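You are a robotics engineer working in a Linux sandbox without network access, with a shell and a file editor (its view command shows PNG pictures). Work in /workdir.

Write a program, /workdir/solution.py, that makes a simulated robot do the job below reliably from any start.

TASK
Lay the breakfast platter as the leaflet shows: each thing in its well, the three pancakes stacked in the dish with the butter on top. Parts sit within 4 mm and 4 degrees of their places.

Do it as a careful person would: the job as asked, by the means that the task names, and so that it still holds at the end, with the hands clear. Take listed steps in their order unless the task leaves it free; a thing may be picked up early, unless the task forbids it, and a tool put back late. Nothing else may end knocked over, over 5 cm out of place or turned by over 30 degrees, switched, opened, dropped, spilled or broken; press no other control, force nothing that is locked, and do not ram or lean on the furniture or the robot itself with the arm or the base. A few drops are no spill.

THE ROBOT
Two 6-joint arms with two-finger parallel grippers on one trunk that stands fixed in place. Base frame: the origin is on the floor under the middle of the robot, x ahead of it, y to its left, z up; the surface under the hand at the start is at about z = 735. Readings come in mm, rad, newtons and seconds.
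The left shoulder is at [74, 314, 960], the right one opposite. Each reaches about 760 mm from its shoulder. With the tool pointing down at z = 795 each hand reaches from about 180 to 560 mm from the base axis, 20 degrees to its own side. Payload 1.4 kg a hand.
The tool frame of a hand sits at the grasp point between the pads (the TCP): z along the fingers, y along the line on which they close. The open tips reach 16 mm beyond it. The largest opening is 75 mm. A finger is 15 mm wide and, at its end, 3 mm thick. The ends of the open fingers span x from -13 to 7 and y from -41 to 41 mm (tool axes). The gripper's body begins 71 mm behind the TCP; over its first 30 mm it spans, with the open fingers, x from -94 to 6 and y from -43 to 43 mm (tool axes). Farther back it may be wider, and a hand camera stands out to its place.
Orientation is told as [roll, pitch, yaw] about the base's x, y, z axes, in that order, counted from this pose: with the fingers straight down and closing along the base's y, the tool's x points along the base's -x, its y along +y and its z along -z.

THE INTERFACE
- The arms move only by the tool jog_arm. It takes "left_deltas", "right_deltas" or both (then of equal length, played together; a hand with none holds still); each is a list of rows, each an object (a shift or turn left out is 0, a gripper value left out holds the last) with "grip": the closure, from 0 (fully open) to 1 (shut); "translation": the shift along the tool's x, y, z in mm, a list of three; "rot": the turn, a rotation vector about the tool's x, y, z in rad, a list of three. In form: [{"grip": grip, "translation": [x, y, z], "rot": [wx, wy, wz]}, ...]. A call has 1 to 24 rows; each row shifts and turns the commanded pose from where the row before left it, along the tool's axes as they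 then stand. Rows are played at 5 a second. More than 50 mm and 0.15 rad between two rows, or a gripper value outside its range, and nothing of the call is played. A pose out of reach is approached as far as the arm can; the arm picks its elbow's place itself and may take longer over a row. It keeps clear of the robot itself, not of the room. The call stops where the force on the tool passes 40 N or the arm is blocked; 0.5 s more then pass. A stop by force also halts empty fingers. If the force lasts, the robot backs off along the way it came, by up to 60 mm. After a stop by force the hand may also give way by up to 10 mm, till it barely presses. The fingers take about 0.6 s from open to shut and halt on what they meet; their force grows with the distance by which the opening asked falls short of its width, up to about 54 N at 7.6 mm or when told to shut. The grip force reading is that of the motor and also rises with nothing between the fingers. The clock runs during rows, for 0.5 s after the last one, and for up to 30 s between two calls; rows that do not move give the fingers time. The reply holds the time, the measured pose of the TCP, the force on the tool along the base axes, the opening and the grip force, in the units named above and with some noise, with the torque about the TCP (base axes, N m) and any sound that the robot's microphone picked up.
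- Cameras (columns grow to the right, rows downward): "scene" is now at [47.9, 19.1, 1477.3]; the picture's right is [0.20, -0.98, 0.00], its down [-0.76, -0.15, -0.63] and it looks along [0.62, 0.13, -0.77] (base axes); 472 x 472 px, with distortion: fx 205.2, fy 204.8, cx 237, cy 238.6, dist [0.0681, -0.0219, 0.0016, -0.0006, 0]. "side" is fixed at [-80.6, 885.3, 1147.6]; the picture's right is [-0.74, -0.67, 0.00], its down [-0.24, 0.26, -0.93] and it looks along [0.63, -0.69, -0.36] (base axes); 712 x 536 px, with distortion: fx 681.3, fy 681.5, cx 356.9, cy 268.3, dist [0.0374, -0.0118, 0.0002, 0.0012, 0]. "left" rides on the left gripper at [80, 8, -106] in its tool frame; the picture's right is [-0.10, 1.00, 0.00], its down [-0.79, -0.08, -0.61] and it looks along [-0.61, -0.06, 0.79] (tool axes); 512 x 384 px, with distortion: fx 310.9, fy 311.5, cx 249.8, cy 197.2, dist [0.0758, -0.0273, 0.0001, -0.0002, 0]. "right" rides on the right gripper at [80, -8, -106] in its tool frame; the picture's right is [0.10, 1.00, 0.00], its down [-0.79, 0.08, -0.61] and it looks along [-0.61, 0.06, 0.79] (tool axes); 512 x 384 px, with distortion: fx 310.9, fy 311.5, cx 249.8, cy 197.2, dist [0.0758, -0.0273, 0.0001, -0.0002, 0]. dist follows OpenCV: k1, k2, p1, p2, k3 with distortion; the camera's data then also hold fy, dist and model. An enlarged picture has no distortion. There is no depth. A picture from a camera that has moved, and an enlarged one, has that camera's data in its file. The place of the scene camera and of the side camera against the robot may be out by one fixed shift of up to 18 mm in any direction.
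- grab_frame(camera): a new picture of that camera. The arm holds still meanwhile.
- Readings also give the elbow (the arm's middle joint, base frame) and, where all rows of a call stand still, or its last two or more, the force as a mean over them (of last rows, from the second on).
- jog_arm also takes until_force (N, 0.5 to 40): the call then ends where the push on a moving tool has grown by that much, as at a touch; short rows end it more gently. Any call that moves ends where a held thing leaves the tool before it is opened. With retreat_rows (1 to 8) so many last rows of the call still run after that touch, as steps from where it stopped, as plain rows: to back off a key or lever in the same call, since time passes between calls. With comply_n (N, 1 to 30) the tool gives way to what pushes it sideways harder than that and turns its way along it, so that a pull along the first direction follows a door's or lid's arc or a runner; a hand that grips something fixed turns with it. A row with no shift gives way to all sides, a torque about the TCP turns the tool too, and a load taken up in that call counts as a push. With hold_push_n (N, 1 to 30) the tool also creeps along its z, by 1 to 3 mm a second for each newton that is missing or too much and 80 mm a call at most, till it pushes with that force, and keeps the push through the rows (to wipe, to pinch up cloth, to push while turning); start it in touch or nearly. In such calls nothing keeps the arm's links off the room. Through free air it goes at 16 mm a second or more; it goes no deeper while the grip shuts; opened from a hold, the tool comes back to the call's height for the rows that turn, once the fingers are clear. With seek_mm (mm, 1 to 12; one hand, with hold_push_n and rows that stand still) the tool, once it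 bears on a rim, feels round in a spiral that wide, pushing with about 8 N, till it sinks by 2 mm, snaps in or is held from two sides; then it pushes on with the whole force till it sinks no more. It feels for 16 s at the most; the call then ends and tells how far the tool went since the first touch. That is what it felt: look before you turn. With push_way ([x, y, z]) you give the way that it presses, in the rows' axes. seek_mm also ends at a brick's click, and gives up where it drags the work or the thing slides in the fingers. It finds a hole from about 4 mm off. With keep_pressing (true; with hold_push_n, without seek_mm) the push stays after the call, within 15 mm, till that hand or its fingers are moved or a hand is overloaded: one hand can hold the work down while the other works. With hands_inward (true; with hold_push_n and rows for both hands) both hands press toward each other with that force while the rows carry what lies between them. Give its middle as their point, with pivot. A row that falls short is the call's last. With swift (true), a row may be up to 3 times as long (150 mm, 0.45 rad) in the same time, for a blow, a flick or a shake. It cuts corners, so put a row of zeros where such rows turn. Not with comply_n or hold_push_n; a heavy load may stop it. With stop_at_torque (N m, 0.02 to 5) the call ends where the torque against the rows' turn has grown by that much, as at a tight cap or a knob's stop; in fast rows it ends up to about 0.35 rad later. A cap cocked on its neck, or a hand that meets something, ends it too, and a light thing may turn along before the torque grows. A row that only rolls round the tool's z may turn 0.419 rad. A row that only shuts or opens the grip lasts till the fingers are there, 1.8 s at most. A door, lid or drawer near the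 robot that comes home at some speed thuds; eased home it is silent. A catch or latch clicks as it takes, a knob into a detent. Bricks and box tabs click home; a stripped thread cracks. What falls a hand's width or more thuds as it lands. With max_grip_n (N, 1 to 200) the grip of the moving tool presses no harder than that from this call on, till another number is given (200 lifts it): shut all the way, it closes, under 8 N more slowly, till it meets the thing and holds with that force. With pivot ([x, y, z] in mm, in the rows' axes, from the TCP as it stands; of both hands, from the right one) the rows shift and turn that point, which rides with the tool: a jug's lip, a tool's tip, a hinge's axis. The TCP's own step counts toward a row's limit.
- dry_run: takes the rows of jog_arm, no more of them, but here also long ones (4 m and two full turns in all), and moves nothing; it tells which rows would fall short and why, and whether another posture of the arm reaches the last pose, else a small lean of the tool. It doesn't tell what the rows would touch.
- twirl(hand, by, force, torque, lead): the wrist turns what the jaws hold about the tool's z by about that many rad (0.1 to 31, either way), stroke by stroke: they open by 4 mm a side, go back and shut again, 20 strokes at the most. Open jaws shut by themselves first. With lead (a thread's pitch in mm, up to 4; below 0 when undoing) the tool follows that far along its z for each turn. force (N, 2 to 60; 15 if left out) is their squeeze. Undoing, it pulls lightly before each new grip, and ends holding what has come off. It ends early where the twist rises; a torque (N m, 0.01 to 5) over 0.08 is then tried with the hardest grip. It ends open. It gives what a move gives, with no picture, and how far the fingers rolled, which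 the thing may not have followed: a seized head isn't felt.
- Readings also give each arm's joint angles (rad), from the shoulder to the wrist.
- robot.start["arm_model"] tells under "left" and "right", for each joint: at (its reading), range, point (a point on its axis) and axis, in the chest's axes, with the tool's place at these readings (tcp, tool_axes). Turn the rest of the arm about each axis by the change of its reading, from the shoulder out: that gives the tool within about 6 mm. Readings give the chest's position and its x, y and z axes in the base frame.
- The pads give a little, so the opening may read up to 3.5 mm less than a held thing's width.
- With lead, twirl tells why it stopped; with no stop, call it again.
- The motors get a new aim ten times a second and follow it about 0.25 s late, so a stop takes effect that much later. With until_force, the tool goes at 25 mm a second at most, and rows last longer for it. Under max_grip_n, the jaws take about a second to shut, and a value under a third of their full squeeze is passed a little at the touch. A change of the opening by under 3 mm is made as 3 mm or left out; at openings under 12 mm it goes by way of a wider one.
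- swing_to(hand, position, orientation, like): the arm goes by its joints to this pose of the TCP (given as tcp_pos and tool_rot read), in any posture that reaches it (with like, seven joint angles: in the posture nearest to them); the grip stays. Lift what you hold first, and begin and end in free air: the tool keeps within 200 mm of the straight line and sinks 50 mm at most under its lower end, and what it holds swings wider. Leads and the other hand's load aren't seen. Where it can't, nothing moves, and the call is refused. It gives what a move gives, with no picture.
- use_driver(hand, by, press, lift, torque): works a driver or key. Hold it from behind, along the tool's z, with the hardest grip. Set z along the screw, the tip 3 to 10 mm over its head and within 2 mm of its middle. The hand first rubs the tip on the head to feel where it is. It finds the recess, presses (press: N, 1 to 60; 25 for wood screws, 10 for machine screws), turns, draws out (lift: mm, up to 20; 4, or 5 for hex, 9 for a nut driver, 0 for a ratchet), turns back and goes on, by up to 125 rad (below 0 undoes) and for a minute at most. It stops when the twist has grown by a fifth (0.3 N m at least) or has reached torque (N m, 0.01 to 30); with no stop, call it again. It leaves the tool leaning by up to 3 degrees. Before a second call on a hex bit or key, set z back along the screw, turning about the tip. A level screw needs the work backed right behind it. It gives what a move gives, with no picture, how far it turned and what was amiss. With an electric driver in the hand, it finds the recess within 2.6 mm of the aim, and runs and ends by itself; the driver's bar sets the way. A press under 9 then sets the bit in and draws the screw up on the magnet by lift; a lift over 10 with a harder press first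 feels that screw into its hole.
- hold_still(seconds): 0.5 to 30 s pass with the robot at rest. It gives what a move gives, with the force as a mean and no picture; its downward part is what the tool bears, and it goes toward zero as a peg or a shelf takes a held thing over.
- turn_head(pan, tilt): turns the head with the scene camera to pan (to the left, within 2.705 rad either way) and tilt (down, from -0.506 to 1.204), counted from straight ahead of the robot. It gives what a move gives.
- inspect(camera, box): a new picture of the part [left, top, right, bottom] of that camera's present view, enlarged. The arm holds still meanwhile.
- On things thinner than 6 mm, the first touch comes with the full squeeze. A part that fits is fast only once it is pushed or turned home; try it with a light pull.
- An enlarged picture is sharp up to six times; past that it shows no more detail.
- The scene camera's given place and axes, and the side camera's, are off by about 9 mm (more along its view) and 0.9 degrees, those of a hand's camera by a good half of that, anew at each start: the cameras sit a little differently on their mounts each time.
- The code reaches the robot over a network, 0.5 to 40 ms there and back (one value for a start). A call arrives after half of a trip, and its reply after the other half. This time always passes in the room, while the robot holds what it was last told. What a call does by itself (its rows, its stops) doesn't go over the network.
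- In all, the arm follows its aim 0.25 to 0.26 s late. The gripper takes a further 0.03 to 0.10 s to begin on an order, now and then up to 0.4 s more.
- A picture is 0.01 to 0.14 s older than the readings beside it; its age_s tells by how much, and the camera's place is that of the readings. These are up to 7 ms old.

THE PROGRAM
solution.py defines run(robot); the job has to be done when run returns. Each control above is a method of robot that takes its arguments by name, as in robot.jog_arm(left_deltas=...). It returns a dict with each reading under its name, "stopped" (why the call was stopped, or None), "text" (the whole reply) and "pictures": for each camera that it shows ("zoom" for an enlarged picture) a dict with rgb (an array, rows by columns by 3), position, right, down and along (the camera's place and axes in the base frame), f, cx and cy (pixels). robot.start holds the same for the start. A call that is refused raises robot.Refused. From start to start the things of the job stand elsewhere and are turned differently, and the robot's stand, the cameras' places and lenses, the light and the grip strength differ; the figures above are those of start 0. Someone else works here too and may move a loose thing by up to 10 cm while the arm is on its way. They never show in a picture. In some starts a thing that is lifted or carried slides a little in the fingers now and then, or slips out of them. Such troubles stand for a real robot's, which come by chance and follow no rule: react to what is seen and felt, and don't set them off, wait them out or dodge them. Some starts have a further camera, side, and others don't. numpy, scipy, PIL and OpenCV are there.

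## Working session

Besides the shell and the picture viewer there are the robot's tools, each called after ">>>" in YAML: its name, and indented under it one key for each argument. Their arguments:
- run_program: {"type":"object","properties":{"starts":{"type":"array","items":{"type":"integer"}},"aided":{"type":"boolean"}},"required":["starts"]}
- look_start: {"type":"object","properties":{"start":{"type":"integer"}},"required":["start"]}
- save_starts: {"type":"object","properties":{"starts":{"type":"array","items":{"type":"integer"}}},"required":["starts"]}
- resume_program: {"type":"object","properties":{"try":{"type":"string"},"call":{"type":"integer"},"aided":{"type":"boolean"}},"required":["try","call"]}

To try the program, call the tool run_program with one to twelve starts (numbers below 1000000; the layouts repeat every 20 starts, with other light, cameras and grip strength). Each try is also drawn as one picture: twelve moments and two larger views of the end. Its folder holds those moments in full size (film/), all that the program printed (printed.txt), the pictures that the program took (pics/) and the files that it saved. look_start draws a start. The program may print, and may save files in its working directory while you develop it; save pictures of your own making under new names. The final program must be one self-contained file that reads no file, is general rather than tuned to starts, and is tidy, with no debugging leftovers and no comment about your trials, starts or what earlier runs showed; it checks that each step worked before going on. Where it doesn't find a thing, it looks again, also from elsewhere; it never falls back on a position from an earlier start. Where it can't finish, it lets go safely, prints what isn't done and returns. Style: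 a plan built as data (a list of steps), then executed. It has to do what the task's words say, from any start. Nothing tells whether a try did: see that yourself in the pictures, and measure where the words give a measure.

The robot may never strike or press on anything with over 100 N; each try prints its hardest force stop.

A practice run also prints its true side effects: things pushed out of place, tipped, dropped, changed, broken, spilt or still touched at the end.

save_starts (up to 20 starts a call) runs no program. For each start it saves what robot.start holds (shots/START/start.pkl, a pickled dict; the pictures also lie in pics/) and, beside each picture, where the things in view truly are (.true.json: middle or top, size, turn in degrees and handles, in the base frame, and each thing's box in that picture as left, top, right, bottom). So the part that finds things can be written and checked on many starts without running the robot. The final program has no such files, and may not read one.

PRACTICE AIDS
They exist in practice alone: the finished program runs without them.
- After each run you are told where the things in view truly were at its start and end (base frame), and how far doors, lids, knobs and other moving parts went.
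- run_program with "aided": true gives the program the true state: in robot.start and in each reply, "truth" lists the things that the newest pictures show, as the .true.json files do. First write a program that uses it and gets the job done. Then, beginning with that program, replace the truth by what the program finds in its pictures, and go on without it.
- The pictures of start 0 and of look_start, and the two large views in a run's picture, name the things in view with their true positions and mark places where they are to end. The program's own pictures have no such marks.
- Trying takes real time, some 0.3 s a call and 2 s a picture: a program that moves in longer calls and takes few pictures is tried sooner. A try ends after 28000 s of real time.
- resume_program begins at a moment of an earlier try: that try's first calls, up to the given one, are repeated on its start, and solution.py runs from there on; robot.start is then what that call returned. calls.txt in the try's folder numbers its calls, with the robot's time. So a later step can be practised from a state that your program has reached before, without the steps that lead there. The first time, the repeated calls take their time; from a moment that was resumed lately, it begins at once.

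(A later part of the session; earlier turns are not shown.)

>>> run_program:
  starts: [21,22,23,26,28,29,30,31]
  aided: true

```text
start 21: the program ran to its end; ended at 111 s after 105 calls; force stops 0; side effects: none; picture: runs/008_start21/film.png
truly, at the start (base frame, mm): breakfast platter middle [415.0, 25.0, 742.0], turned -90.0 degrees; blue pancake dish middle [497.0, 385.0, 756.0], turned -48.0 degrees; mini pancake middle [347.0, 433.0, 755.0], turned -93.0 degrees; mini pancake middle [335.0, 341.0, 755.0], turned -23.0 degrees; mini pancake middle [261.0, 487.0, 754.0], turned -85.0 degrees; butter cube middle [246.0, 271.0, 750.0], turned 105.0 degrees; white egg cup middle [431.0, 251.0, 762.0], turned 62.0 degrees; boiled egg middle [340.0, 221.0, 763.0], turned 46.0 degrees; blue coffee cup middle [515.0, -236.0, 772.0], turned -122.0 degrees; corked syrup cruet middle [391.0, -386.0, 788.0], turned 31.0 degrees; white jam pot middle [547.0, -413.0, 763.0], turned -60.0 degrees; jam pot lid middle [322.0, -392.0, 756.0], turned 85.0 degrees; rolled red napkin middle [341.0, -206.0, 759.0], turned -92.0 degrees; dessert fork middle [339.0, -266.0, 751.0], turned -90.0 degrees; egg spoon middle [337.0, -322.0, 751.0], turned -94.0 degrees; green prep board middle [381.0, 357.0, 746.0], turned -93.0 degrees
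truly, at the end (base frame, mm): breakfast platter middle [415.0, 25.0, 742.0], turned -90.0 degrees; blue pancake dish middle [497.0, 385.0, 756.0], turned -48.0 degrees; mini pancake middle [347.0, 433.0, 755.0], turned -93.0 degrees; mini pancake middle [335.0, 341.0, 755.0], turned -23.0 degrees; mini pancake middle [261.0, 487.0, 754.0], turned -85.0 degrees; butter cube middle [246.0, 271.0, 750.0], turned 105.0 degrees; white egg cup middle [431.0, 251.0, 762.0], turned 62.0 degrees; boiled egg middle [340.0, 221.0, 763.0], turned 46.0 degrees; blue coffee cup middle [515.0, -236.0, 772.0], turned -122.0 degrees; corked syrup cruet middle [391.0, -386.0, 788.0], turned 31.0 degrees; white jam pot middle [547.0, -413.0, 763.0], turned -60.0 degrees; jam pot lid middle [322.0, -392.0, 756.0], turned 85.0 degrees; rolled red napkin middle [341.0, -206.0, 759.0], turned -92.0 degrees; dessert fork middle [339.0, -266.0, 751.0], turned -90.0 degrees; egg spoon middle [337.0, -322.0, 751.0], turned -94.0 degrees; green prep board middle [381.0, 357.0, 746.0], turned -93.0 degrees

start 22: the program ran to its end; ended at 103 s after 104 calls; force stops 0; side effects: none; picture: runs/008_start22/film.png
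truly, at the start (base frame, mm): breakfast platter middle [413.0, 66.0, 742.0], turned -90.0 degrees; blue pancake dish middle [489.0, 510.0, 756.0], turned 67.0 degrees; mini pancake middle [357.0, 477.0, 755.0], turned -90.0 degrees; mini pancake middle [350.0, 385.0, 755.0], turned -20.0 degrees; mini pancake middle [261.0, 503.0, 755.0], turned 27.0 degrees; butter cube middle [270.0, 368.0, 750.0], turned -80.0 degrees; white egg cup middle [458.0, 344.0, 762.0], turned -178.0 degrees; boiled egg middle [580.0, 197.0, 755.0], turned -79.0 degrees; blue coffee cup middle [511.0, -196.0, 772.0], turned 175.0 degrees; corked syrup cruet middle [469.0, -281.0, 788.0], turned -21.0 degrees; white jam pot middle [542.0, -358.0, 763.0], turned 86.0 degrees; jam pot lid middle [304.0, -361.0, 756.0], turned -67.0 degrees; rolled red napkin middle [297.0, -175.0, 759.0], turned -94.0 degrees; dessert fork middle [327.0, -227.0, 751.0], turned -88.0 degrees; egg spoon middle [327.0, -283.0, 751.0], turned -92.0 degrees; wooden crank knob middle [510.0, -540.0, 753.0], turned -90.0 degrees
truly, at the end (base frame, mm): breakfast platter middle [413.0, 66.0, 742.0], turned -90.0 degrees; blue pancake dish middle [489.0, 510.0, 756.0], turned 67.0 degrees; mini pancake middle [357.0, 477.0, 755.0], turned -90.0 degrees; mini pancake middle [350.0, 385.0, 755.0], turned -20.0 degrees; mini pancake middle [261.0, 503.0, 755.0], turned 27.0 degrees; butter cube middle [270.0, 368.0, 750.0], turned -80.0 degrees; white egg cup middle [458.0, 344.0, 762.0], turned -178.0 degrees; boiled egg middle [580.0, 197.0, 755.0], turned -79.0 degrees; blue coffee cup middle [511.0, -196.0, 772.0], turned 175.0 degrees; corked syrup cruet middle [469.0, -281.0, 788.0], turned -21.0 degrees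; white jam pot middle [542.0, -358.0, 763.0], turned 86.0 degrees; jam pot lid middle [304.0, -361.0, 756.0], turned -67.0 degrees; rolled red napkin middle [297.0, -175.0, 759.0], turned -94.0 degrees; dessert fork middle [327.0, -227.0, 751.0], turned -88.0 degrees; egg spoon middle [327.0, -283.0, 751.0], turned -92.0 degrees; green prep board middle [395.0, 403.0, 746.0], turned -90.0 degrees

start 23: the program ran to its end; ended at 108 s after 104 calls; force stops 0; side effects: none; picture: runs/008_start23/film.png
truly, at the start (base frame, mm): breakfast platter middle [465.0, 75.0, 742.0], turned -90.0 degrees; blue pancake dish middle [562.0, 459.0, 756.0], turned 156.0 degrees; mini pancake middle [409.0, 492.0, 755.0], turned 91.0 degrees; mini pancake middle [380.0, 339.0, 755.0], turned 163.0 degrees; mini pancake middle [301.0, 503.0, 755.0], turned 152.0 degrees; butter cube middle [270.0, 347.0, 747.0], turned -100.0 degrees; white egg cup middle [501.0, 301.0, 762.0], turned -13.0 degrees; boiled egg middle [296.0, 266.0, 755.0], turned -94.0 degrees; blue coffee cup middle [557.0, -186.0, 772.0], turned -117.0 degrees; corked syrup cruet middle [499.0, -284.0, 788.0], turned -177.0 degrees; white jam pot middle [591.0, -350.0, 763.0], turned -43.0 degrees; jam pot lid middle [363.0, -361.0, 756.0], turned 126.0 degrees; rolled red napkin middle [381.0, -170.0, 759.0], turned -87.0 degrees; dessert fork middle [384.0, -230.0, 751.0], turned -85.0 degrees; egg spoon middle [386.0, -286.0, 751.0], turned -89.0 degrees; green prep board middle [445.0, 403.0, 746.0], turned -90.0 degrees
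truly, at the end (base frame, mm): breakfast platter middle [465.0, 75.0, 742.0], turned -90.0 degrees; blue pancake dish middle [562.0, 459.0, 756.0], turned 156.0 degrees; mini pancake middle [409.0, 492.0, 755.0], turned 91.0 degrees; mini pancake middle [380.0, 339.0, 755.0], turned 163.0 degrees; mini pancake middle [301.0, 503.0, 755.0], turned 152.0 degrees; butter cube middle [270.0, 347.0, 747.0], turned -100.0 degrees; white egg cup middle [501.0, 301.0, 762.0], turned -13.0 degrees; boiled egg middle [296.0, 266.0, 755.0], turned -94.0 degrees; blue coffee cup middle [557.0, -186.0, 772.0], turned -117.0 degrees; corked syrup cruet middle [499.0, -284.0, 788.0], turned -177.0 degrees; white jam pot middle [591.0, -350.0, 763.0], turned -43.0 degrees; jam pot lid middle [363.0, -361.0, 756.0], turned 126.0 degrees; rolled red napkin middle [381.0, -170.0, 759.0], turned -87.0 degrees; dessert fork middle [384.0, -230.0, 751.0], turned -85.0 degrees; egg spoon middle [386.0, -286.0, 751.0], turned -89.0 degrees; green prep board middle [445.0, 403.0, 746.0], turned -90.0 degrees

start 26: the program ran to its end; ended at 96 s after 102 calls; force stops 0; side effects: none; picture: runs/008_start26/film.png
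truly, at the start (base frame, mm): breakfast platter middle [465.0, -25.0, 742.0], turned -90.0 degrees; blue pancake dish middle [601.0, 408.0, 756.0], turned 72.0 degrees; mini pancake middle [414.0, 379.0, 755.0], turned -93.0 degrees; mini pancake middle [400.0, 246.0, 755.0], turned 88.0 degrees; mini pancake middle [295.0, 219.0, 755.0], turned 85.0 degrees; butter cube middle [485.0, 366.0, 750.0], turned 164.0 degrees; white egg cup middle [476.0, 217.0, 762.0], turned -93.0 degrees; boiled egg middle [562.0, 219.0, 774.0], turned -93.0 degrees; blue coffee cup middle [600.0, -291.0, 772.0], turned 16.0 degrees; corked syrup cruet middle [567.0, -373.0, 788.0], turned -90.0 degrees; white jam pot middle [546.0, -450.0, 763.0], turned 120.0 degrees; jam pot lid middle [393.0, -454.0, 756.0], turned -25.0 degrees; rolled red napkin middle [399.0, -242.0, 759.0], turned 92.0 degrees; dessert fork middle [429.0, -299.0, 751.0], turned 87.0 degrees; egg spoon middle [383.0, -381.0, 751.0], turned -92.0 degrees; pump collar middle [560.0, 564.0, 744.0], turned -90.0 degrees
truly, at the end (base frame, mm): breakfast platter middle [465.0, -25.0, 742.0], turned -90.0 degrees; blue pancake dish middle [601.0, 408.0, 756.0], turned 72.0 degrees; mini pancake middle [414.0, 379.0, 755.0], turned -93.0 degrees; mini pancake middle [400.0, 246.0, 755.0], turned 88.0 degrees; mini pancake middle [295.0, 219.0, 755.0], turned 85.0 degrees; butter cube middle [485.0, 366.0, 750.0], turned 164.0 degrees; white egg cup middle [476.0, 217.0, 762.0], turned -93.0 degrees; boiled egg middle [562.0, 219.0, 774.0], turned -93.0 degrees; blue coffee cup middle [600.0, -291.0, 772.0], turned 16.0 degrees; corked syrup cruet middle [567.0, -373.0, 788.0], turned -90.0 degrees; white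 jam pot middle [546.0, -450.0, 763.0], turned 120.0 degrees; jam pot lid middle [393.0, -454.0, 756.0], turned -25.0 degrees; rolled red napkin middle [399.0, -242.0, 759.0], turned 92.0 degrees; dessert fork middle [429.0, -299.0, 751.0], turned 87.0 degrees; egg spoon middle [383.0, -381.0, 751.0], turned -92.0 degrees; green prep board middle [445.0, -353.0, 739.0], turned -90.0 degrees

start 28: the program ran to its end; ended at 109 s after 102 calls; force stops 0; side effects: none; picture: runs/008_start28/film.png
truly, at the start (base frame, mm): breakfast platter middle [465.0, 75.0, 742.0], turned -90.0 degrees; blue pancake dish middle [587.0, 493.0, 756.0], turned 103.0 degrees; mini pancake middle [417.0, 500.0, 755.0], turned 46.0 degrees; mini pancake middle [400.0, 385.0, 755.0], turned -20.0 degrees; mini pancake middle [305.0, 407.0, 755.0], turned 155.0 degrees; butter cube middle [271.0, 311.0, 747.0], turned 1.0 degrees; white egg cup middle [437.0, 307.0, 762.0], turned -130.0 degrees; boiled egg middle [327.0, 244.0, 762.0], turned -114.0 degrees; blue coffee cup middle [574.0, -162.0, 772.0], turned -85.0 degrees; corked syrup cruet middle [569.0, -308.0, 788.0], turned -5.0 degrees; white jam pot middle [503.0, -383.0, 760.0], turned -145.0 degrees; jam pot lid middle [391.0, -376.0, 754.0], turned -164.0 degrees; rolled red napkin middle [371.0, -158.0, 759.0], turned -92.0 degrees; dessert fork middle [369.0, -218.0, 751.0], turned -90.0 degrees; egg spoon middle [367.0, -274.0, 751.0], turned -94.0 degrees; green prep board middle [430.0, -248.0, 739.0], turned -92.0 degrees
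truly, at the end (base frame, mm): breakfast platter middle [465.0, 75.0, 742.0], turned -90.0 degrees; blue pancake dish middle [587.0, 493.0, 756.0], turned 103.0 degrees; mini pancake middle [417.0, 500.0, 755.0], turned 46.0 degrees; mini pancake middle [400.0, 385.0, 755.0], turned -20.0 degrees; mini pancake middle [305.0, 407.0, 755.0], turned 155.0 degrees; butter cube middle [271.0, 311.0, 747.0], turned 1.0 degrees; white egg cup middle [437.0, 307.0, 762.0], turned -130.0 degrees; boiled egg middle [327.0, 244.0, 762.0], turned -114.0 degrees; blue coffee cup middle [574.0, -162.0, 772.0], turned -85.0 degrees; corked syrup cruet middle [569.0, -308.0, 788.0], turned -5.0 degrees; white jam pot middle [503.0, -383.0, 760.0], turned -145.0 degrees; jam pot lid middle [391.0, -376.0, 754.0], turned -164.0 degrees; rolled red napkin middle [371.0, -158.0, 759.0], turned -92.0 degrees; dessert fork middle [369.0, -218.0, 751.0], turned -90.0 degrees; egg spoon middle [367.0, -274.0, 751.0], turned -94.0 degrees; green prep board middle [445.0, 403.0, 746.0], turned -90.0 degrees

start 29: the program ran to its end; ended at 106 s after 102 calls; force stops 0; side effects: none; picture: runs/008_start29/film.png
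truly, at the start (base frame, mm): breakfast platter middle [406.0, -32.0, 742.0], turned -91.0 degrees; blue pancake dish middle [480.0, 434.0, 755.0], turned -152.0 degrees; mini pancake middle [351.0, 377.0, 755.0], turned -89.0 degrees; mini pancake middle [345.0, 231.0, 755.0], turned 123.0 degrees; mini pancake middle [263.0, 362.0, 755.0], turned 51.0 degrees; butter cube middle [251.0, 203.0, 750.0], turned -27.0 degrees; white egg cup middle [535.0, 195.0, 762.0], turned -97.0 degrees; boiled egg middle [436.0, 276.0, 770.0], turned -176.0 degrees; blue coffee cup middle [511.0, -291.0, 772.0], turned -121.0 degrees; corked syrup cruet middle [626.0, -416.0, 756.0], turned -89.0 degrees; white jam pot middle [488.0, -394.0, 763.0], turned 174.0 degrees; jam pot lid middle [399.0, -456.0, 756.0], turned 157.0 degrees; rolled red napkin middle [336.0, -263.0, 759.0], turned -91.0 degrees; dessert fork middle [335.0, -323.0, 751.0], turned -89.0 degrees; egg spoon middle [334.0, -379.0, 751.0], turned -93.0 degrees; green prep board middle [397.0, -352.0, 739.0], turned -91.0 degrees
truly, at the end (base frame, mm): breakfast platter middle [406.0, -32.0, 742.0], turned -91.0 degrees; blue pancake dish middle [480.0, 434.0, 755.0], turned -152.0 degrees; mini pancake middle [351.0, 377.0, 755.0], turned -89.0 degrees; mini pancake middle [345.0, 231.0, 755.0], turned 123.0 degrees; mini pancake middle [263.0, 362.0, 755.0], turned 51.0 degrees; butter cube middle [251.0, 203.0, 750.0], turned -27.0 degrees; white egg cup middle [535.0, 195.0, 762.0], turned -97.0 degrees; boiled egg middle [436.0, 276.0, 770.0], turned -176.0 degrees; blue coffee cup middle [511.0, -291.0, 772.0], turned -121.0 degrees; corked syrup cruet middle [626.0, -416.0, 756.0], turned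 -89.0 degrees; white jam pot middle [488.0, -394.0, 763.0], turned 174.0 degrees; jam pot lid middle [399.0, -456.0, 756.0], turned 157.0 degrees; rolled red napkin middle [336.0, -263.0, 759.0], turned -91.0 degrees; dessert fork middle [335.0, -323.0, 751.0], turned -89.0 degrees; egg spoon middle [334.0, -379.0, 751.0], turned -93.0 degrees; green prep board middle [397.0, -352.0, 739.0], turned -91.0 degrees

start 30: the program ran to its end; ended at 111 s after 103 calls; force stops 0; side effects: none; picture: runs/008_start30/film.png
truly, at the start (base frame, mm): breakfast platter middle [365.0, -25.0, 742.0], turned -90.0 degrees; blue pancake dish middle [488.0, 358.0, 756.0], turned 127.0 degrees; mini pancake middle [315.0, 382.0, 755.0], turned -92.0 degrees; mini pancake middle [313.0, 261.0, 755.0], turned 85.0 degrees; mini pancake middle [215.0, 347.0, 755.0], turned -34.0 degrees; butter cube middle [211.0, 257.0, 750.0], turned -27.0 degrees; white egg cup middle [380.0, 222.0, 762.0], turned -92.0 degrees; boiled egg middle [436.0, 192.0, 770.0], turned -1.0 degrees; blue coffee cup middle [481.0, -297.0, 772.0], turned 178.0 degrees; corked syrup cruet middle [470.0, -443.0, 788.0], turned -144.0 degrees; white jam pot middle [381.0, -488.0, 760.0], turned 6.0 degrees; jam pot lid middle [314.0, -438.0, 756.0], turned -94.0 degrees; rolled red napkin middle [290.0, -250.0, 759.0], turned 95.0 degrees; dessert fork middle [279.0, -322.0, 751.0], turned -92.0 degrees; egg spoon middle [186.0, -468.0, 751.0], turned -178.0 degrees; green prep board middle [339.0, -354.0, 739.0], turned -94.0 degrees
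truly, at the end (base frame, mm): breakfast platter middle [365.0, -25.0, 742.0], turned -90.0 degrees; blue pancake dish middle [488.0, 358.0, 756.0], turned 127.0 degrees; mini pancake middle [315.0, 382.0, 755.0], turned -92.0 degrees; mini pancake middle [313.0, 261.0, 755.0], turned 85.0 degrees; mini pancake middle [215.0, 347.0, 755.0], turned -34.0 degrees; butter cube middle [211.0, 257.0, 750.0], turned -27.0 degrees; white egg cup middle [380.0, 222.0, 762.0], turned -92.0 degrees; boiled egg middle [436.0, 192.0, 770.0], turned -1.0 degrees; blue coffee cup middle [481.0, -297.0, 772.0], turned 178.0 degrees; corked syrup cruet middle [470.0, -443.0, 788.0], turned -144.0 degrees; white jam pot middle [381.0, -488.0, 760.0], turned 6.0 degrees; jam pot lid middle [314.0, -438.0, 756.0], turned -94.0 degrees; rolled red napkin middle [290.0, -250.0, 759.0], turned 95.0 degrees; dessert fork middle [279.0, -322.0, 751.0], turned -92.0 degrees; egg spoon middle [186.0, -468.0, 751.0], turned -178.0 degrees; green prep board middle [339.0, -354.0, 739.0], turned -94.0 degrees

start 31: the program ran to its end; ended at 101 s after 102 calls; force stops 0; side effects: none; picture: runs/008_start31/film.png
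truly, at the start (base frame, mm): breakfast platter middle [469.0, 118.0, 742.0], turned -88.0 degrees; blue pancake dish middle [666.0, 500.0, 756.0], turned -176.0 degrees; mini pancake middle [520.0, 566.0, 755.0], turned -50.0 degrees; mini pancake middle [460.0, 431.0, 755.0], turned -20.0 degrees; mini pancake middle [428.0, 576.0, 753.0], turned -137.0 degrees; butter cube middle [362.0, 545.0, 750.0], turned 29.0 degrees; white egg cup middle [438.0, 350.0, 762.0], turned 40.0 degrees; boiled egg middle [566.0, 384.0, 770.0], turned 139.0 degrees; blue coffee cup middle [616.0, -165.0, 772.0], turned 172.0 degrees; corked syrup cruet middle [643.0, -276.0, 788.0], turned 21.0 degrees; white jam pot middle [565.0, -315.0, 763.0], turned -75.0 degrees; jam pot lid middle [394.0, -317.0, 756.0], turned -85.0 degrees; rolled red napkin middle [428.0, -118.0, 759.0], turned -93.0 degrees; dessert fork middle [426.0, -178.0, 751.0], turned -91.0 degrees; egg spoon middle [423.0, -234.0, 751.0], turned -95.0 degrees; green prep board middle [486.0, -209.0, 739.0], turned -93.0 degrees
truly, at the end (base frame, mm): breakfast platter middle [469.0, 118.0, 742.0], turned -88.0 degrees; blue pancake dish middle [666.0, 500.0, 756.0], turned -176.0 degrees; mini pancake middle [520.0, 566.0, 755.0], turned -50.0 degrees; mini pancake middle [460.0, 431.0, 755.0], turned -20.0 degrees; mini pancake middle [428.0, 576.0, 753.0], turned -137.0 degrees; butter cube middle [362.0, 545.0, 750.0], turned 29.0 degrees; white egg cup middle [438.0, 350.0, 762.0], turned 40.0 degrees; boiled egg middle [537.0, 460.0, 766.0], turned 171.0 degrees; blue coffee cup middle [616.0, -165.0, 772.0], turned 172.0 degrees; corked syrup cruet middle [643.0, -276.0, 788.0], turned 21.0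 degrees; white jam pot middle [565.0, -315.0, 763.0], turned -75.0 degrees; jam pot lid middle [394.0, -317.0, 756.0], turned -85.0 degrees; rolled red napkin middle [428.0, -118.0, 759.0], turned -93.0 degrees; dessert fork middle [426.0, -178.0, 751.0], turned -91.0 degrees; egg spoon middle [423.0, -234.0, 751.0], turned -95.0 degrees; green prep board middle [505.0, 449.0, 746.0], turned -90.0 degrees
```

>>> run_program:
  starts: [32,33,34,35,36,37,38,39]
  aided: true

```text
start 32: the program ran to its end; ended at 112 s after 106 calls; force stops 0; side effects: none; picture: runs/009_start32/film.png
truly, at the start (base frame, mm): breakfast platter middle [365.0, -25.0, 742.0], turned -90.0 degrees; blue pancake dish middle [497.0, 368.0, 756.0], turned 121.0 degrees; mini pancake middle [314.0, 334.0, 755.0], turned -22.0 degrees; mini pancake middle [252.0, 203.0, 755.0], turned 92.0 degrees; mini pancake middle [216.0, 313.0, 755.0], turned -178.0 degrees; butter cube middle [232.0, 435.0, 747.0], turned 166.0 degrees; white egg cup middle [418.0, 232.0, 762.0], turned 173.0 degrees; boiled egg middle [494.0, 186.0, 770.0], turned 21.0 degrees; blue coffee cup middle [456.0, -288.0, 772.0], turned -120.0 degrees; corked syrup cruet middle [428.0, -468.0, 788.0], turned 140.0 degrees; white jam pot middle [241.0, -479.0, 762.0], turned 32.0 degrees; jam pot lid middle [319.0, -466.0, 756.0], turned 149.0 degrees; rolled red napkin middle [329.0, -270.0, 759.0], turned -92.0 degrees; dessert fork middle [281.0, -324.0, 751.0], turned -88.0 degrees; egg spoon middle [281.0, -380.0, 751.0], turned -92.0 degrees; green prep board middle [343.0, -352.0, 739.0], turned -90.0 degrees
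truly, at the end (base frame, mm): breakfast platter middle [365.0, -25.0, 742.0], turned -90.0 degrees; blue pancake dish middle [497.0, 368.0, 756.0], turned 121.0 degrees; mini pancake middle [314.0, 334.0, 755.0], turned -22.0 degrees; mini pancake middle [252.0, 203.0, 755.0], turned 92.0 degrees; mini pancake middle [216.0, 313.0, 755.0], turned -178.0 degrees; butter cube middle [232.0, 435.0, 747.0], turned 166.0 degrees; white egg cup middle [418.0, 232.0, 762.0], turned 173.0 degrees; boiled egg middle [494.0, 186.0, 770.0], turned 21.0 degrees; blue coffee cup middle [456.0, -288.0, 772.0], turned -120.0 degrees; corked syrup cruet middle [428.0, -468.0, 788.0], turned 140.0 degrees; white jam pot middle [241.0, -479.0, 762.0], turned 32.0 degrees; jam pot lid middle [319.0, -466.0, 756.0], turned 149.0 degrees; rolled red napkin middle [329.0, -270.0, 759.0], turned -92.0 degrees; dessert fork middle [281.0, -324.0, 751.0], turned -88.0 degrees; egg spoon middle [281.0, -380.0, 751.0], turned -92.0 degrees; green prep board middle [343.0, -352.0, 739.0], turned -90.0 degrees
refused mini pancake -178 is not a number from 0 to 384
refused white egg cup -45692 is not a number from 0 to 512
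refused boiled egg -5387748 is not a number from 0 to 512
refused blue pancake dish 13642 is not a number from 0 to 512

start 33: the program ran to its end; ended at 103 s after 102 calls; force stops 0; side effects: none; picture: runs/009_start33/film.png
truly, at the start (base frame, mm): breakfast platter middle [515.0, 75.0, 742.0], turned -90.0 degrees; blue pancake dish middle [666.0, 456.0, 756.0], turned 16.0 degrees; mini pancake middle [483.0, 461.0, 755.0], turned -79.0 degrees; mini pancake middle [437.0, 305.0, 755.0], turned -103.0 degrees; mini pancake middle [392.0, 470.0, 755.0], turned 164.0 degrees; butter cube middle [463.0, 531.0, 747.0], turned -89.0 degrees; white egg cup middle [514.0, 365.0, 762.0], turned 17.0 degrees; boiled egg middle [652.0, 206.0, 754.0], turned 25.0 degrees; blue coffee cup middle [601.0, -186.0, 772.0], turned -117.0 degrees; corked syrup cruet middle [397.0, -347.0, 788.0], turned 85.0 degrees; white jam pot middle [671.0, -366.0, 760.0], turned -15.0 degrees; jam pot lid middle [494.0, -362.0, 756.0], turned 20.0 degrees; rolled red napkin middle [425.0, -170.0, 759.0], turned -87.0 degrees; dessert fork middle [428.0, -230.0, 751.0], turned -85.0 degrees; egg spoon middle [430.0, -286.0, 751.0], turned -89.0 degrees; green prep board middle [491.0, -255.0, 739.0], turned -87.0 degrees
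truly, at the end (base frame, mm): breakfast platter middle [515.0, 75.0, 742.0], turned -90.0 degrees; blue pancake dish middle [666.0, 456.0, 756.0], turned 16.0 degrees; mini pancake middle [483.0, 461.0, 755.0], turned -79.0 degrees; mini pancake middle [437.0, 305.0, 755.0], turned -103.0 degrees; mini pancake middle [392.0, 470.0, 755.0], turned 164.0 degrees; butter cube middle [463.0, 531.0, 747.0], turned -89.0 degrees; white egg cup middle [514.0, 365.0, 762.0], turned 17.0 degrees; boiled egg middle [652.0, 206.0, 754.0], turned 25.0 degrees; blue coffee cup middle [601.0, -186.0, 772.0], turned -117.0 degrees; corked syrup cruet middle [397.0, -347.0, 788.0], turned 85.0 degrees; white jam pot middle [671.0, -366.0, 760.0], turned -15.0 degrees; jam pot lid middle [494.0, -362.0, 756.0], turned 20.0 degrees; rolled red napkin middle [425.0, -170.0, 759.0], turned -87.0 degrees; dessert fork middle [428.0, -230.0, 751.0], turned -85.0 degrees; egg spoon middle [430.0, -286.0, 751.0], turned -89.0 degrees; green prep board middle [495.0, 403.0, 746.0], turned -90.0 degrees

start 34: the program ran to its end; ended at 108 s after 104 calls; force stops 0; side effects: none; picture: runs/009_start34/film.png
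truly, at the start (base frame, mm): breakfast platter middle [365.0, 25.0, 742.0], turned -90.0 degrees; blue pancake dish middle [459.0, 418.0, 756.0], turned -29.0 degrees; mini pancake middle [307.0, 429.0, 755.0], turned -90.0 degrees; mini pancake middle [252.0, 318.0, 755.0], turned 63.0 degrees; mini pancake middle [196.0, 431.0, 755.0], turned 103.0 degrees; butter cube middle [200.0, 250.0, 750.0], turned -172.0 degrees; white egg cup middle [377.0, 270.0, 762.0], turned -90.0 degrees; boiled egg middle [537.0, 235.0, 755.0], turned 110.0 degrees; blue coffee cup middle [466.0, -245.0, 772.0], turned -122.0 degrees; corked syrup cruet middle [342.0, -417.0, 788.0], turned 111.0 degrees; white jam pot middle [463.0, -424.0, 763.0], turned -157.0 degrees; jam pot lid middle [244.0, -415.0, 756.0], turned -1.0 degrees; rolled red napkin middle [319.0, -211.0, 759.0], turned 89.0 degrees; dessert fork middle [320.0, -281.0, 751.0], turned -88.0 degrees; egg spoon middle [287.0, -330.0, 751.0], turned -94.0 degrees; pump collar middle [460.0, 614.0, 744.0], turned -90.0 degrees
truly, at the end (base frame, mm): breakfast platter middle [365.0, 25.0, 742.0], turned -90.0 degrees; blue pancake dish middle [459.0, 418.0, 756.0], turned -29.0 degrees; mini pancake middle [307.0, 429.0, 755.0], turned -90.0 degrees; mini pancake middle [252.0, 318.0, 755.0], turned 63.0 degrees; mini pancake middle [196.0, 431.0, 755.0], turned 103.0 degrees; butter cube middle [200.0, 250.0, 750.0], turned -172.0 degrees; white egg cup middle [377.0, 270.0, 762.0], turned -90.0 degrees; boiled egg middle [537.0, 235.0, 755.0], turned 110.0 degrees; blue coffee cup middle [466.0, -245.0, 772.0], turned -122.0 degrees; corked syrup cruet middle [342.0, -417.0, 788.0], turned 111.0 degrees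; white jam pot middle [463.0, -424.0, 763.0], turned -157.0 degrees; jam pot lid middle [244.0, -415.0, 756.0], turned -1.0 degrees; rolled red napkin middle [319.0, -211.0, 759.0], turned 89.0 degrees; dessert fork middle [320.0, -281.0, 751.0], turned -88.0 degrees; egg spoon middle [287.0, -330.0, 751.0], turned -94.0 degrees; wooden crank knob middle [460.0, -590.0, 753.0], turned -90.0 degrees

start 35: the program ran to its end; ended at 118 s after 105 calls; force stops 0; side effects: none; picture: runs/009_start35/film.png
truly, at the start (base frame, mm): breakfast platter middle [353.0, -29.0, 742.0], turned -92.0 degrees; blue pancake dish middle [471.0, 422.0, 756.0], turned -134.0 degrees; mini pancake middle [308.0, 375.0, 755.0], turned -92.0 degrees; mini pancake middle [298.0, 283.0, 755.0], turned -22.0 degrees; mini pancake middle [195.0, 197.0, 755.0], turned 88.0 degrees; butter cube middle [235.0, 428.0, 749.0], turned 44.0 degrees; white egg cup middle [387.0, 281.0, 762.0], turned 37.0 degrees; boiled egg middle [275.0, 174.0, 767.0], turned -107.0 degrees; blue coffee cup middle [456.0, -301.0, 772.0], turned -122.0 degrees; corked syrup cruet middle [570.0, -398.0, 756.0], turned -96.0 degrees; white jam pot middle [426.0, -420.0, 763.0], turned -175.0 degrees; jam pot lid middle [227.0, -457.0, 756.0], turned -113.0 degrees; rolled red napkin middle [282.0, -270.0, 759.0], turned -92.0 degrees; dessert fork middle [280.0, -330.0, 751.0], turned -90.0 degrees; egg spoon middle [278.0, -386.0, 751.0], turned -94.0 degrees; green prep board middle [344.0, 299.0, 746.0], turned -92.0 degrees
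truly, at the end (base frame, mm): breakfast platter middle [353.0, -29.0, 742.0], turned -92.0 degrees; blue pancake dish middle [471.0, 422.0, 756.0], turned -134.0 degrees; mini pancake middle [308.0, 375.0, 755.0], turned -92.0 degrees; mini pancake middle [298.0, 283.0, 755.0], turned -22.0 degrees; mini pancake middle [195.0, 197.0, 755.0], turned 88.0 degrees; butter cube middle [235.0, 428.0, 749.0], turned 44.0 degrees; white egg cup middle [387.0, 281.0, 762.0], turned 37.0 degrees; boiled egg middle [275.0, 174.0, 767.0], turned -107.0 degrees; blue coffee cup middle [456.0, -301.0, 772.0], turned -122.0 degrees; corked syrup cruet middle [570.0, -398.0, 756.0], turned -96.0 degrees; white jam pot middle [426.0, -420.0, 763.0], turned -175.0 degrees; jam pot lid middle [227.0, -457.0, 756.0], turned -113.0 degrees; rolled red napkin middle [282.0, -270.0, 759.0], turned -92.0 degrees; dessert fork middle [280.0, -330.0, 751.0], turned -90.0 degrees; egg spoon middle [278.0, -386.0, 751.0], turned -94.0 degrees; green prep board middle [341.0, -360.0, 739.0], turned -92.0 degrees
refused white egg cup -94 is not a number from 0 to 384

start 36: the program ran to its end; ended at 102 s after 102 calls; force stops 0; side effects: none; picture: runs/009_start36/film.png
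truly, at the start (base frame, mm): breakfast platter middle [470.0, -79.0, 742.0], turned -90.0 degrees; blue pancake dish middle [516.0, 339.0, 756.0], turned -90.0 degrees; mini pancake middle [384.0, 333.0, 755.0], turned -89.0 degrees; mini pancake middle [513.0, 226.0, 755.0], turned -174.0 degrees; mini pancake middle [294.0, 365.0, 755.0], turned -32.0 degrees; butter cube middle [299.0, 222.0, 750.0], turned -79.0 degrees; white egg cup middle [408.0, 164.0, 762.0], turned 84.0 degrees; boiled egg middle [592.0, 110.0, 756.0], turned -148.0 degrees; blue coffee cup middle [555.0, -346.0, 772.0], turned 99.0 degrees; corked syrup cruet middle [407.0, -499.0, 788.0], turned 87.0 degrees; white jam pot middle [594.0, -451.0, 763.0], turned 7.0 degrees; jam pot lid middle [582.0, -527.0, 756.0], turned 21.0 degrees; rolled red napkin middle [392.0, -313.0, 759.0], turned -93.0 degrees; dessert fork middle [389.0, -373.0, 751.0], turned -91.0 degrees; egg spoon middle [385.0, -429.0, 751.0], turned -95.0 degrees; green prep board middle [423.0, 259.0, 746.0], turned -89.0 degrees
truly, at the end (base frame, mm): breakfast platter middle [470.0, -79.0, 742.0], turned -90.0 degrees; blue pancake dish middle [516.0, 339.0, 756.0], turned -90.0 degrees; mini pancake middle [384.0, 333.0, 755.0], turned -89.0 degrees; mini pancake middle [513.0, 226.0, 755.0], turned -174.0 degrees; mini pancake middle [294.0, 365.0, 755.0], turned -32.0 degrees; butter cube middle [299.0, 222.0, 750.0], turned -79.0 degrees; white egg cup middle [408.0, 164.0, 762.0], turned 84.0 degrees; boiled egg middle [592.0, 110.0, 756.0], turned -148.0 degrees; blue coffee cup middle [555.0, -346.0, 772.0], turned 99.0 degrees; corked syrup cruet middle [407.0, -499.0, 788.0], turned 87.0 degrees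; white jam pot middle [594.0, -451.0, 763.0], turned 7.0 degrees; jam pot lid middle [582.0, -527.0, 756.0], turned 21.0 degrees; rolled red napkin middle [392.0, -313.0, 759.0], turned -93.0 degrees; dessert fork middle [389.0, -373.0, 751.0], turned -91.0 degrees; egg spoon middle [385.0, -429.0, 751.0], turned -95.0 degrees; green prep board middle [449.0, -404.0, 739.0], turned -93.0 degrees

start 37: the program ran to its end; ended at 101 s after 101 calls; force stops 0; side effects: none; picture: runs/009_start37/film.png
truly, at the start (base frame, mm): breakfast platter middle [446.0, 74.0, 742.0], turned -90.0 degrees; blue pancake dish middle [598.0, 478.0, 756.0], turned -105.0 degrees; mini pancake middle [423.0, 533.0, 754.0], turned -79.0 degrees; mini pancake middle [419.0, 354.0, 755.0], turned 66.0 degrees; mini pancake middle [314.0, 531.0, 754.0], turned 45.0 degrees; butter cube middle [308.0, 347.0, 750.0], turned 9.0 degrees; white egg cup middle [503.0, 348.0, 762.0], turned 175.0 degrees; boiled egg middle [605.0, 244.0, 755.0], turned 34.0 degrees; blue coffee cup middle [591.0, -203.0, 772.0], turned -174.0 degrees; corked syrup cruet middle [604.0, -342.0, 788.0], turned 53.0 degrees; white jam pot middle [508.0, -262.0, 763.0], turned 81.0 degrees; jam pot lid middle [418.0, -370.0, 756.0], turned -60.0 degrees; rolled red napkin middle [383.0, -165.0, 759.0], turned -90.0 degrees; dessert fork middle [383.0, -225.0, 751.0], turned -88.0 degrees; egg spoon middle [383.0, -281.0, 751.0], turned -92.0 degrees; green prep board middle [441.0, 409.0, 746.0], turned -89.0 degrees
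truly, at the end (base frame, mm): breakfast platter middle [446.0, 74.0, 742.0], turned -90.0 degrees; blue pancake dish middle [598.0, 478.0, 756.0], turned -105.0 degrees; mini pancake middle [423.0, 533.0, 754.0], turned -79.0 degrees; mini pancake middle [419.0, 354.0, 755.0], turned 66.0 degrees; mini pancake middle [314.0, 531.0, 754.0], turned 45.0 degrees; butter cube middle [308.0, 347.0, 750.0], turned 9.0 degrees; white egg cup middle [503.0, 348.0, 762.0], turned 175.0 degrees; boiled egg middle [605.0, 244.0, 755.0], turned 34.0 degrees; blue coffee cup middle [591.0, -203.0, 772.0], turned -174.0 degrees; corked syrup cruet middle [604.0, -342.0, 788.0], turned 53.0 degrees; white jam pot middle [508.0, -262.0, 763.0], turned 81.0 degrees; jam pot lid middle [418.0, -370.0, 756.0], turned -60.0 degrees; rolled red napkin middle [383.0, -165.0, 759.0], turned -90.0 degrees; dessert fork middle [383.0, -225.0, 751.0], turned -88.0 degrees; egg spoon middle [383.0, -281.0, 751.0], turned -92.0 degrees; green prep board middle [441.0, 409.0, 746.0], turned -89.0 degrees

start 38: the program ran to its end; ended at 101 s after 102 calls; force stops 0; side effects: none; picture: runs/009_start38/film.png
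truly, at the start (base frame, mm): breakfast platter middle [422.0, -23.0, 742.0], turned -89.0 degrees; blue pancake dish middle [531.0, 354.0, 756.0], turned -99.0 degrees; mini pancake middle [395.0, 380.0, 755.0], turned 89.0 degrees; mini pancake middle [302.0, 268.0, 755.0], turned -36.0 degrees; mini pancake middle [287.0, 435.0, 753.0], turned 163.0 degrees; butter cube middle [246.0, 198.0, 750.0], turned -159.0 degrees; white egg cup middle [395.0, 198.0, 762.0], turned 85.0 degrees; boiled egg middle [402.0, 124.0, 772.0], turned 71.0 degrees; blue coffee cup middle [525.0, -287.0, 772.0], turned 165.0 degrees; corked syrup cruet middle [518.0, -375.0, 788.0], turned -88.0 degrees; white jam pot middle [496.0, -485.0, 761.0], turned -39.0 degrees; jam pot lid middle [359.0, -454.0, 756.0], turned 37.0 degrees; rolled red napkin middle [330.0, -274.0, 759.0], turned -88.0 degrees; dessert fork middle [332.0, -334.0, 751.0], turned -86.0 degrees; egg spoon middle [334.0, -390.0, 751.0], turned -90.0 degrees; green prep board middle [395.0, -360.0, 739.0], turned -88.0 degrees
truly, at the end (base frame, mm): breakfast platter middle [422.0, -23.0, 742.0], turned -89.0 degrees; blue pancake dish middle [531.0, 354.0, 756.0], turned -99.0 degrees; mini pancake middle [395.0, 380.0, 755.0], turned 89.0 degrees; mini pancake middle [302.0, 268.0, 755.0], turned -36.0 degrees; mini pancake middle [287.0, 435.0, 753.0], turned 163.0 degrees; butter cube middle [246.0, 198.0, 750.0], turned -159.0 degrees; white egg cup middle [395.0, 198.0, 762.0], turned 85.0 degrees; boiled egg middle [402.0, 124.0, 772.0], turned 71.0 degrees; blue coffee cup middle [525.0, -287.0, 772.0], turned 165.0 degrees; corked syrup cruet middle [518.0, -375.0, 788.0], turned -88.0 degrees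; white jam pot middle [496.0, -485.0, 761.0], turned -39.0 degrees; jam pot lid middle [359.0, -454.0, 756.0], turned 37.0 degrees; rolled red napkin middle [330.0, -274.0, 759.0], turned -88.0 degrees; dessert fork middle [332.0, -334.0, 751.0], turned -86.0 degrees; egg spoon middle [334.0, -390.0, 751.0], turned -90.0 degrees; green prep board middle [395.0, -360.0, 739.0], turned -88.0 degrees

start 39: the program ran to its end; ended at 104 s after 101 calls; force stops 0; side effects: none; picture: runs/009_start39/film.png
truly, at the start (base frame, mm): breakfast platter middle [420.0, 28.0, 742.0], turned -91.0 degrees; blue pancake dish middle [532.0, 440.0, 756.0], turned -38.0 degrees; mini pancake middle [358.0, 445.0, 755.0], turned 82.0 degrees; mini pancake middle [374.0, 352.0, 755.0], turned 13.0 degrees; mini pancake middle [276.0, 458.0, 755.0], turned -119.0 degrees; butter cube middle [246.0, 325.0, 750.0], turned 132.0 degrees; white egg cup middle [271.0, 257.0, 762.0], turned -72.0 degrees; boiled egg middle [513.0, 275.0, 774.0], turned -90.0 degrees; blue coffee cup middle [508.0, -240.0, 772.0], turned -120.0 degrees; corked syrup cruet middle [622.0, -385.0, 756.0], turned 92.0 degrees; white jam pot middle [456.0, -329.0, 763.0], turned -82.0 degrees; jam pot lid middle [339.0, -436.0, 753.0], turned -42.0 degrees; rolled red napkin middle [367.0, -201.0, 759.0], turned 81.0 degrees; dessert fork middle [333.0, -275.0, 751.0], turned -88.0 degrees; egg spoon middle [333.0, -331.0, 751.0], turned -92.0 degrees; green prep board middle [395.0, -303.0, 739.0], turned -90.0 degrees
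truly, at the end (base frame, mm): breakfast platter middle [420.0, 28.0, 742.0], turned -91.0 degrees; blue pancake dish middle [532.0, 440.0, 756.0], turned -38.0 degrees; mini pancake middle [358.0, 445.0, 755.0], turned 82.0 degrees; mini pancake middle [374.0, 352.0, 755.0], turned 13.0 degrees; mini pancake middle [276.0, 458.0, 755.0], turned -119.0 degrees; butter cube middle [246.0, 325.0, 750.0], turned 132.0 degrees; white egg cup middle [271.0, 257.0, 762.0], turned -72.0 degrees; boiled egg middle [513.0, 275.0, 774.0], turned -90.0 degrees; blue coffee cup middle [508.0, -240.0, 772.0], turned -120.0 degrees; corked syrup cruet middle [622.0, -385.0, 756.0], turned 92.0 degrees; white jam pot middle [456.0, -329.0, 763.0], turned -82.0 degrees; jam pot lid middle [339.0, -436.0, 753.0], turned -42.0 degrees; rolled red napkin middle [367.0, -201.0, 759.0], turned 81.0 degrees; dessert fork middle [333.0, -275.0, 751.0], turned -88.0 degrees; egg spoon middle [333.0, -331.0, 751.0], turned -92.0 degrees; green prep board middle [395.0, 353.0, 746.0], turned -90.0 degrees
```

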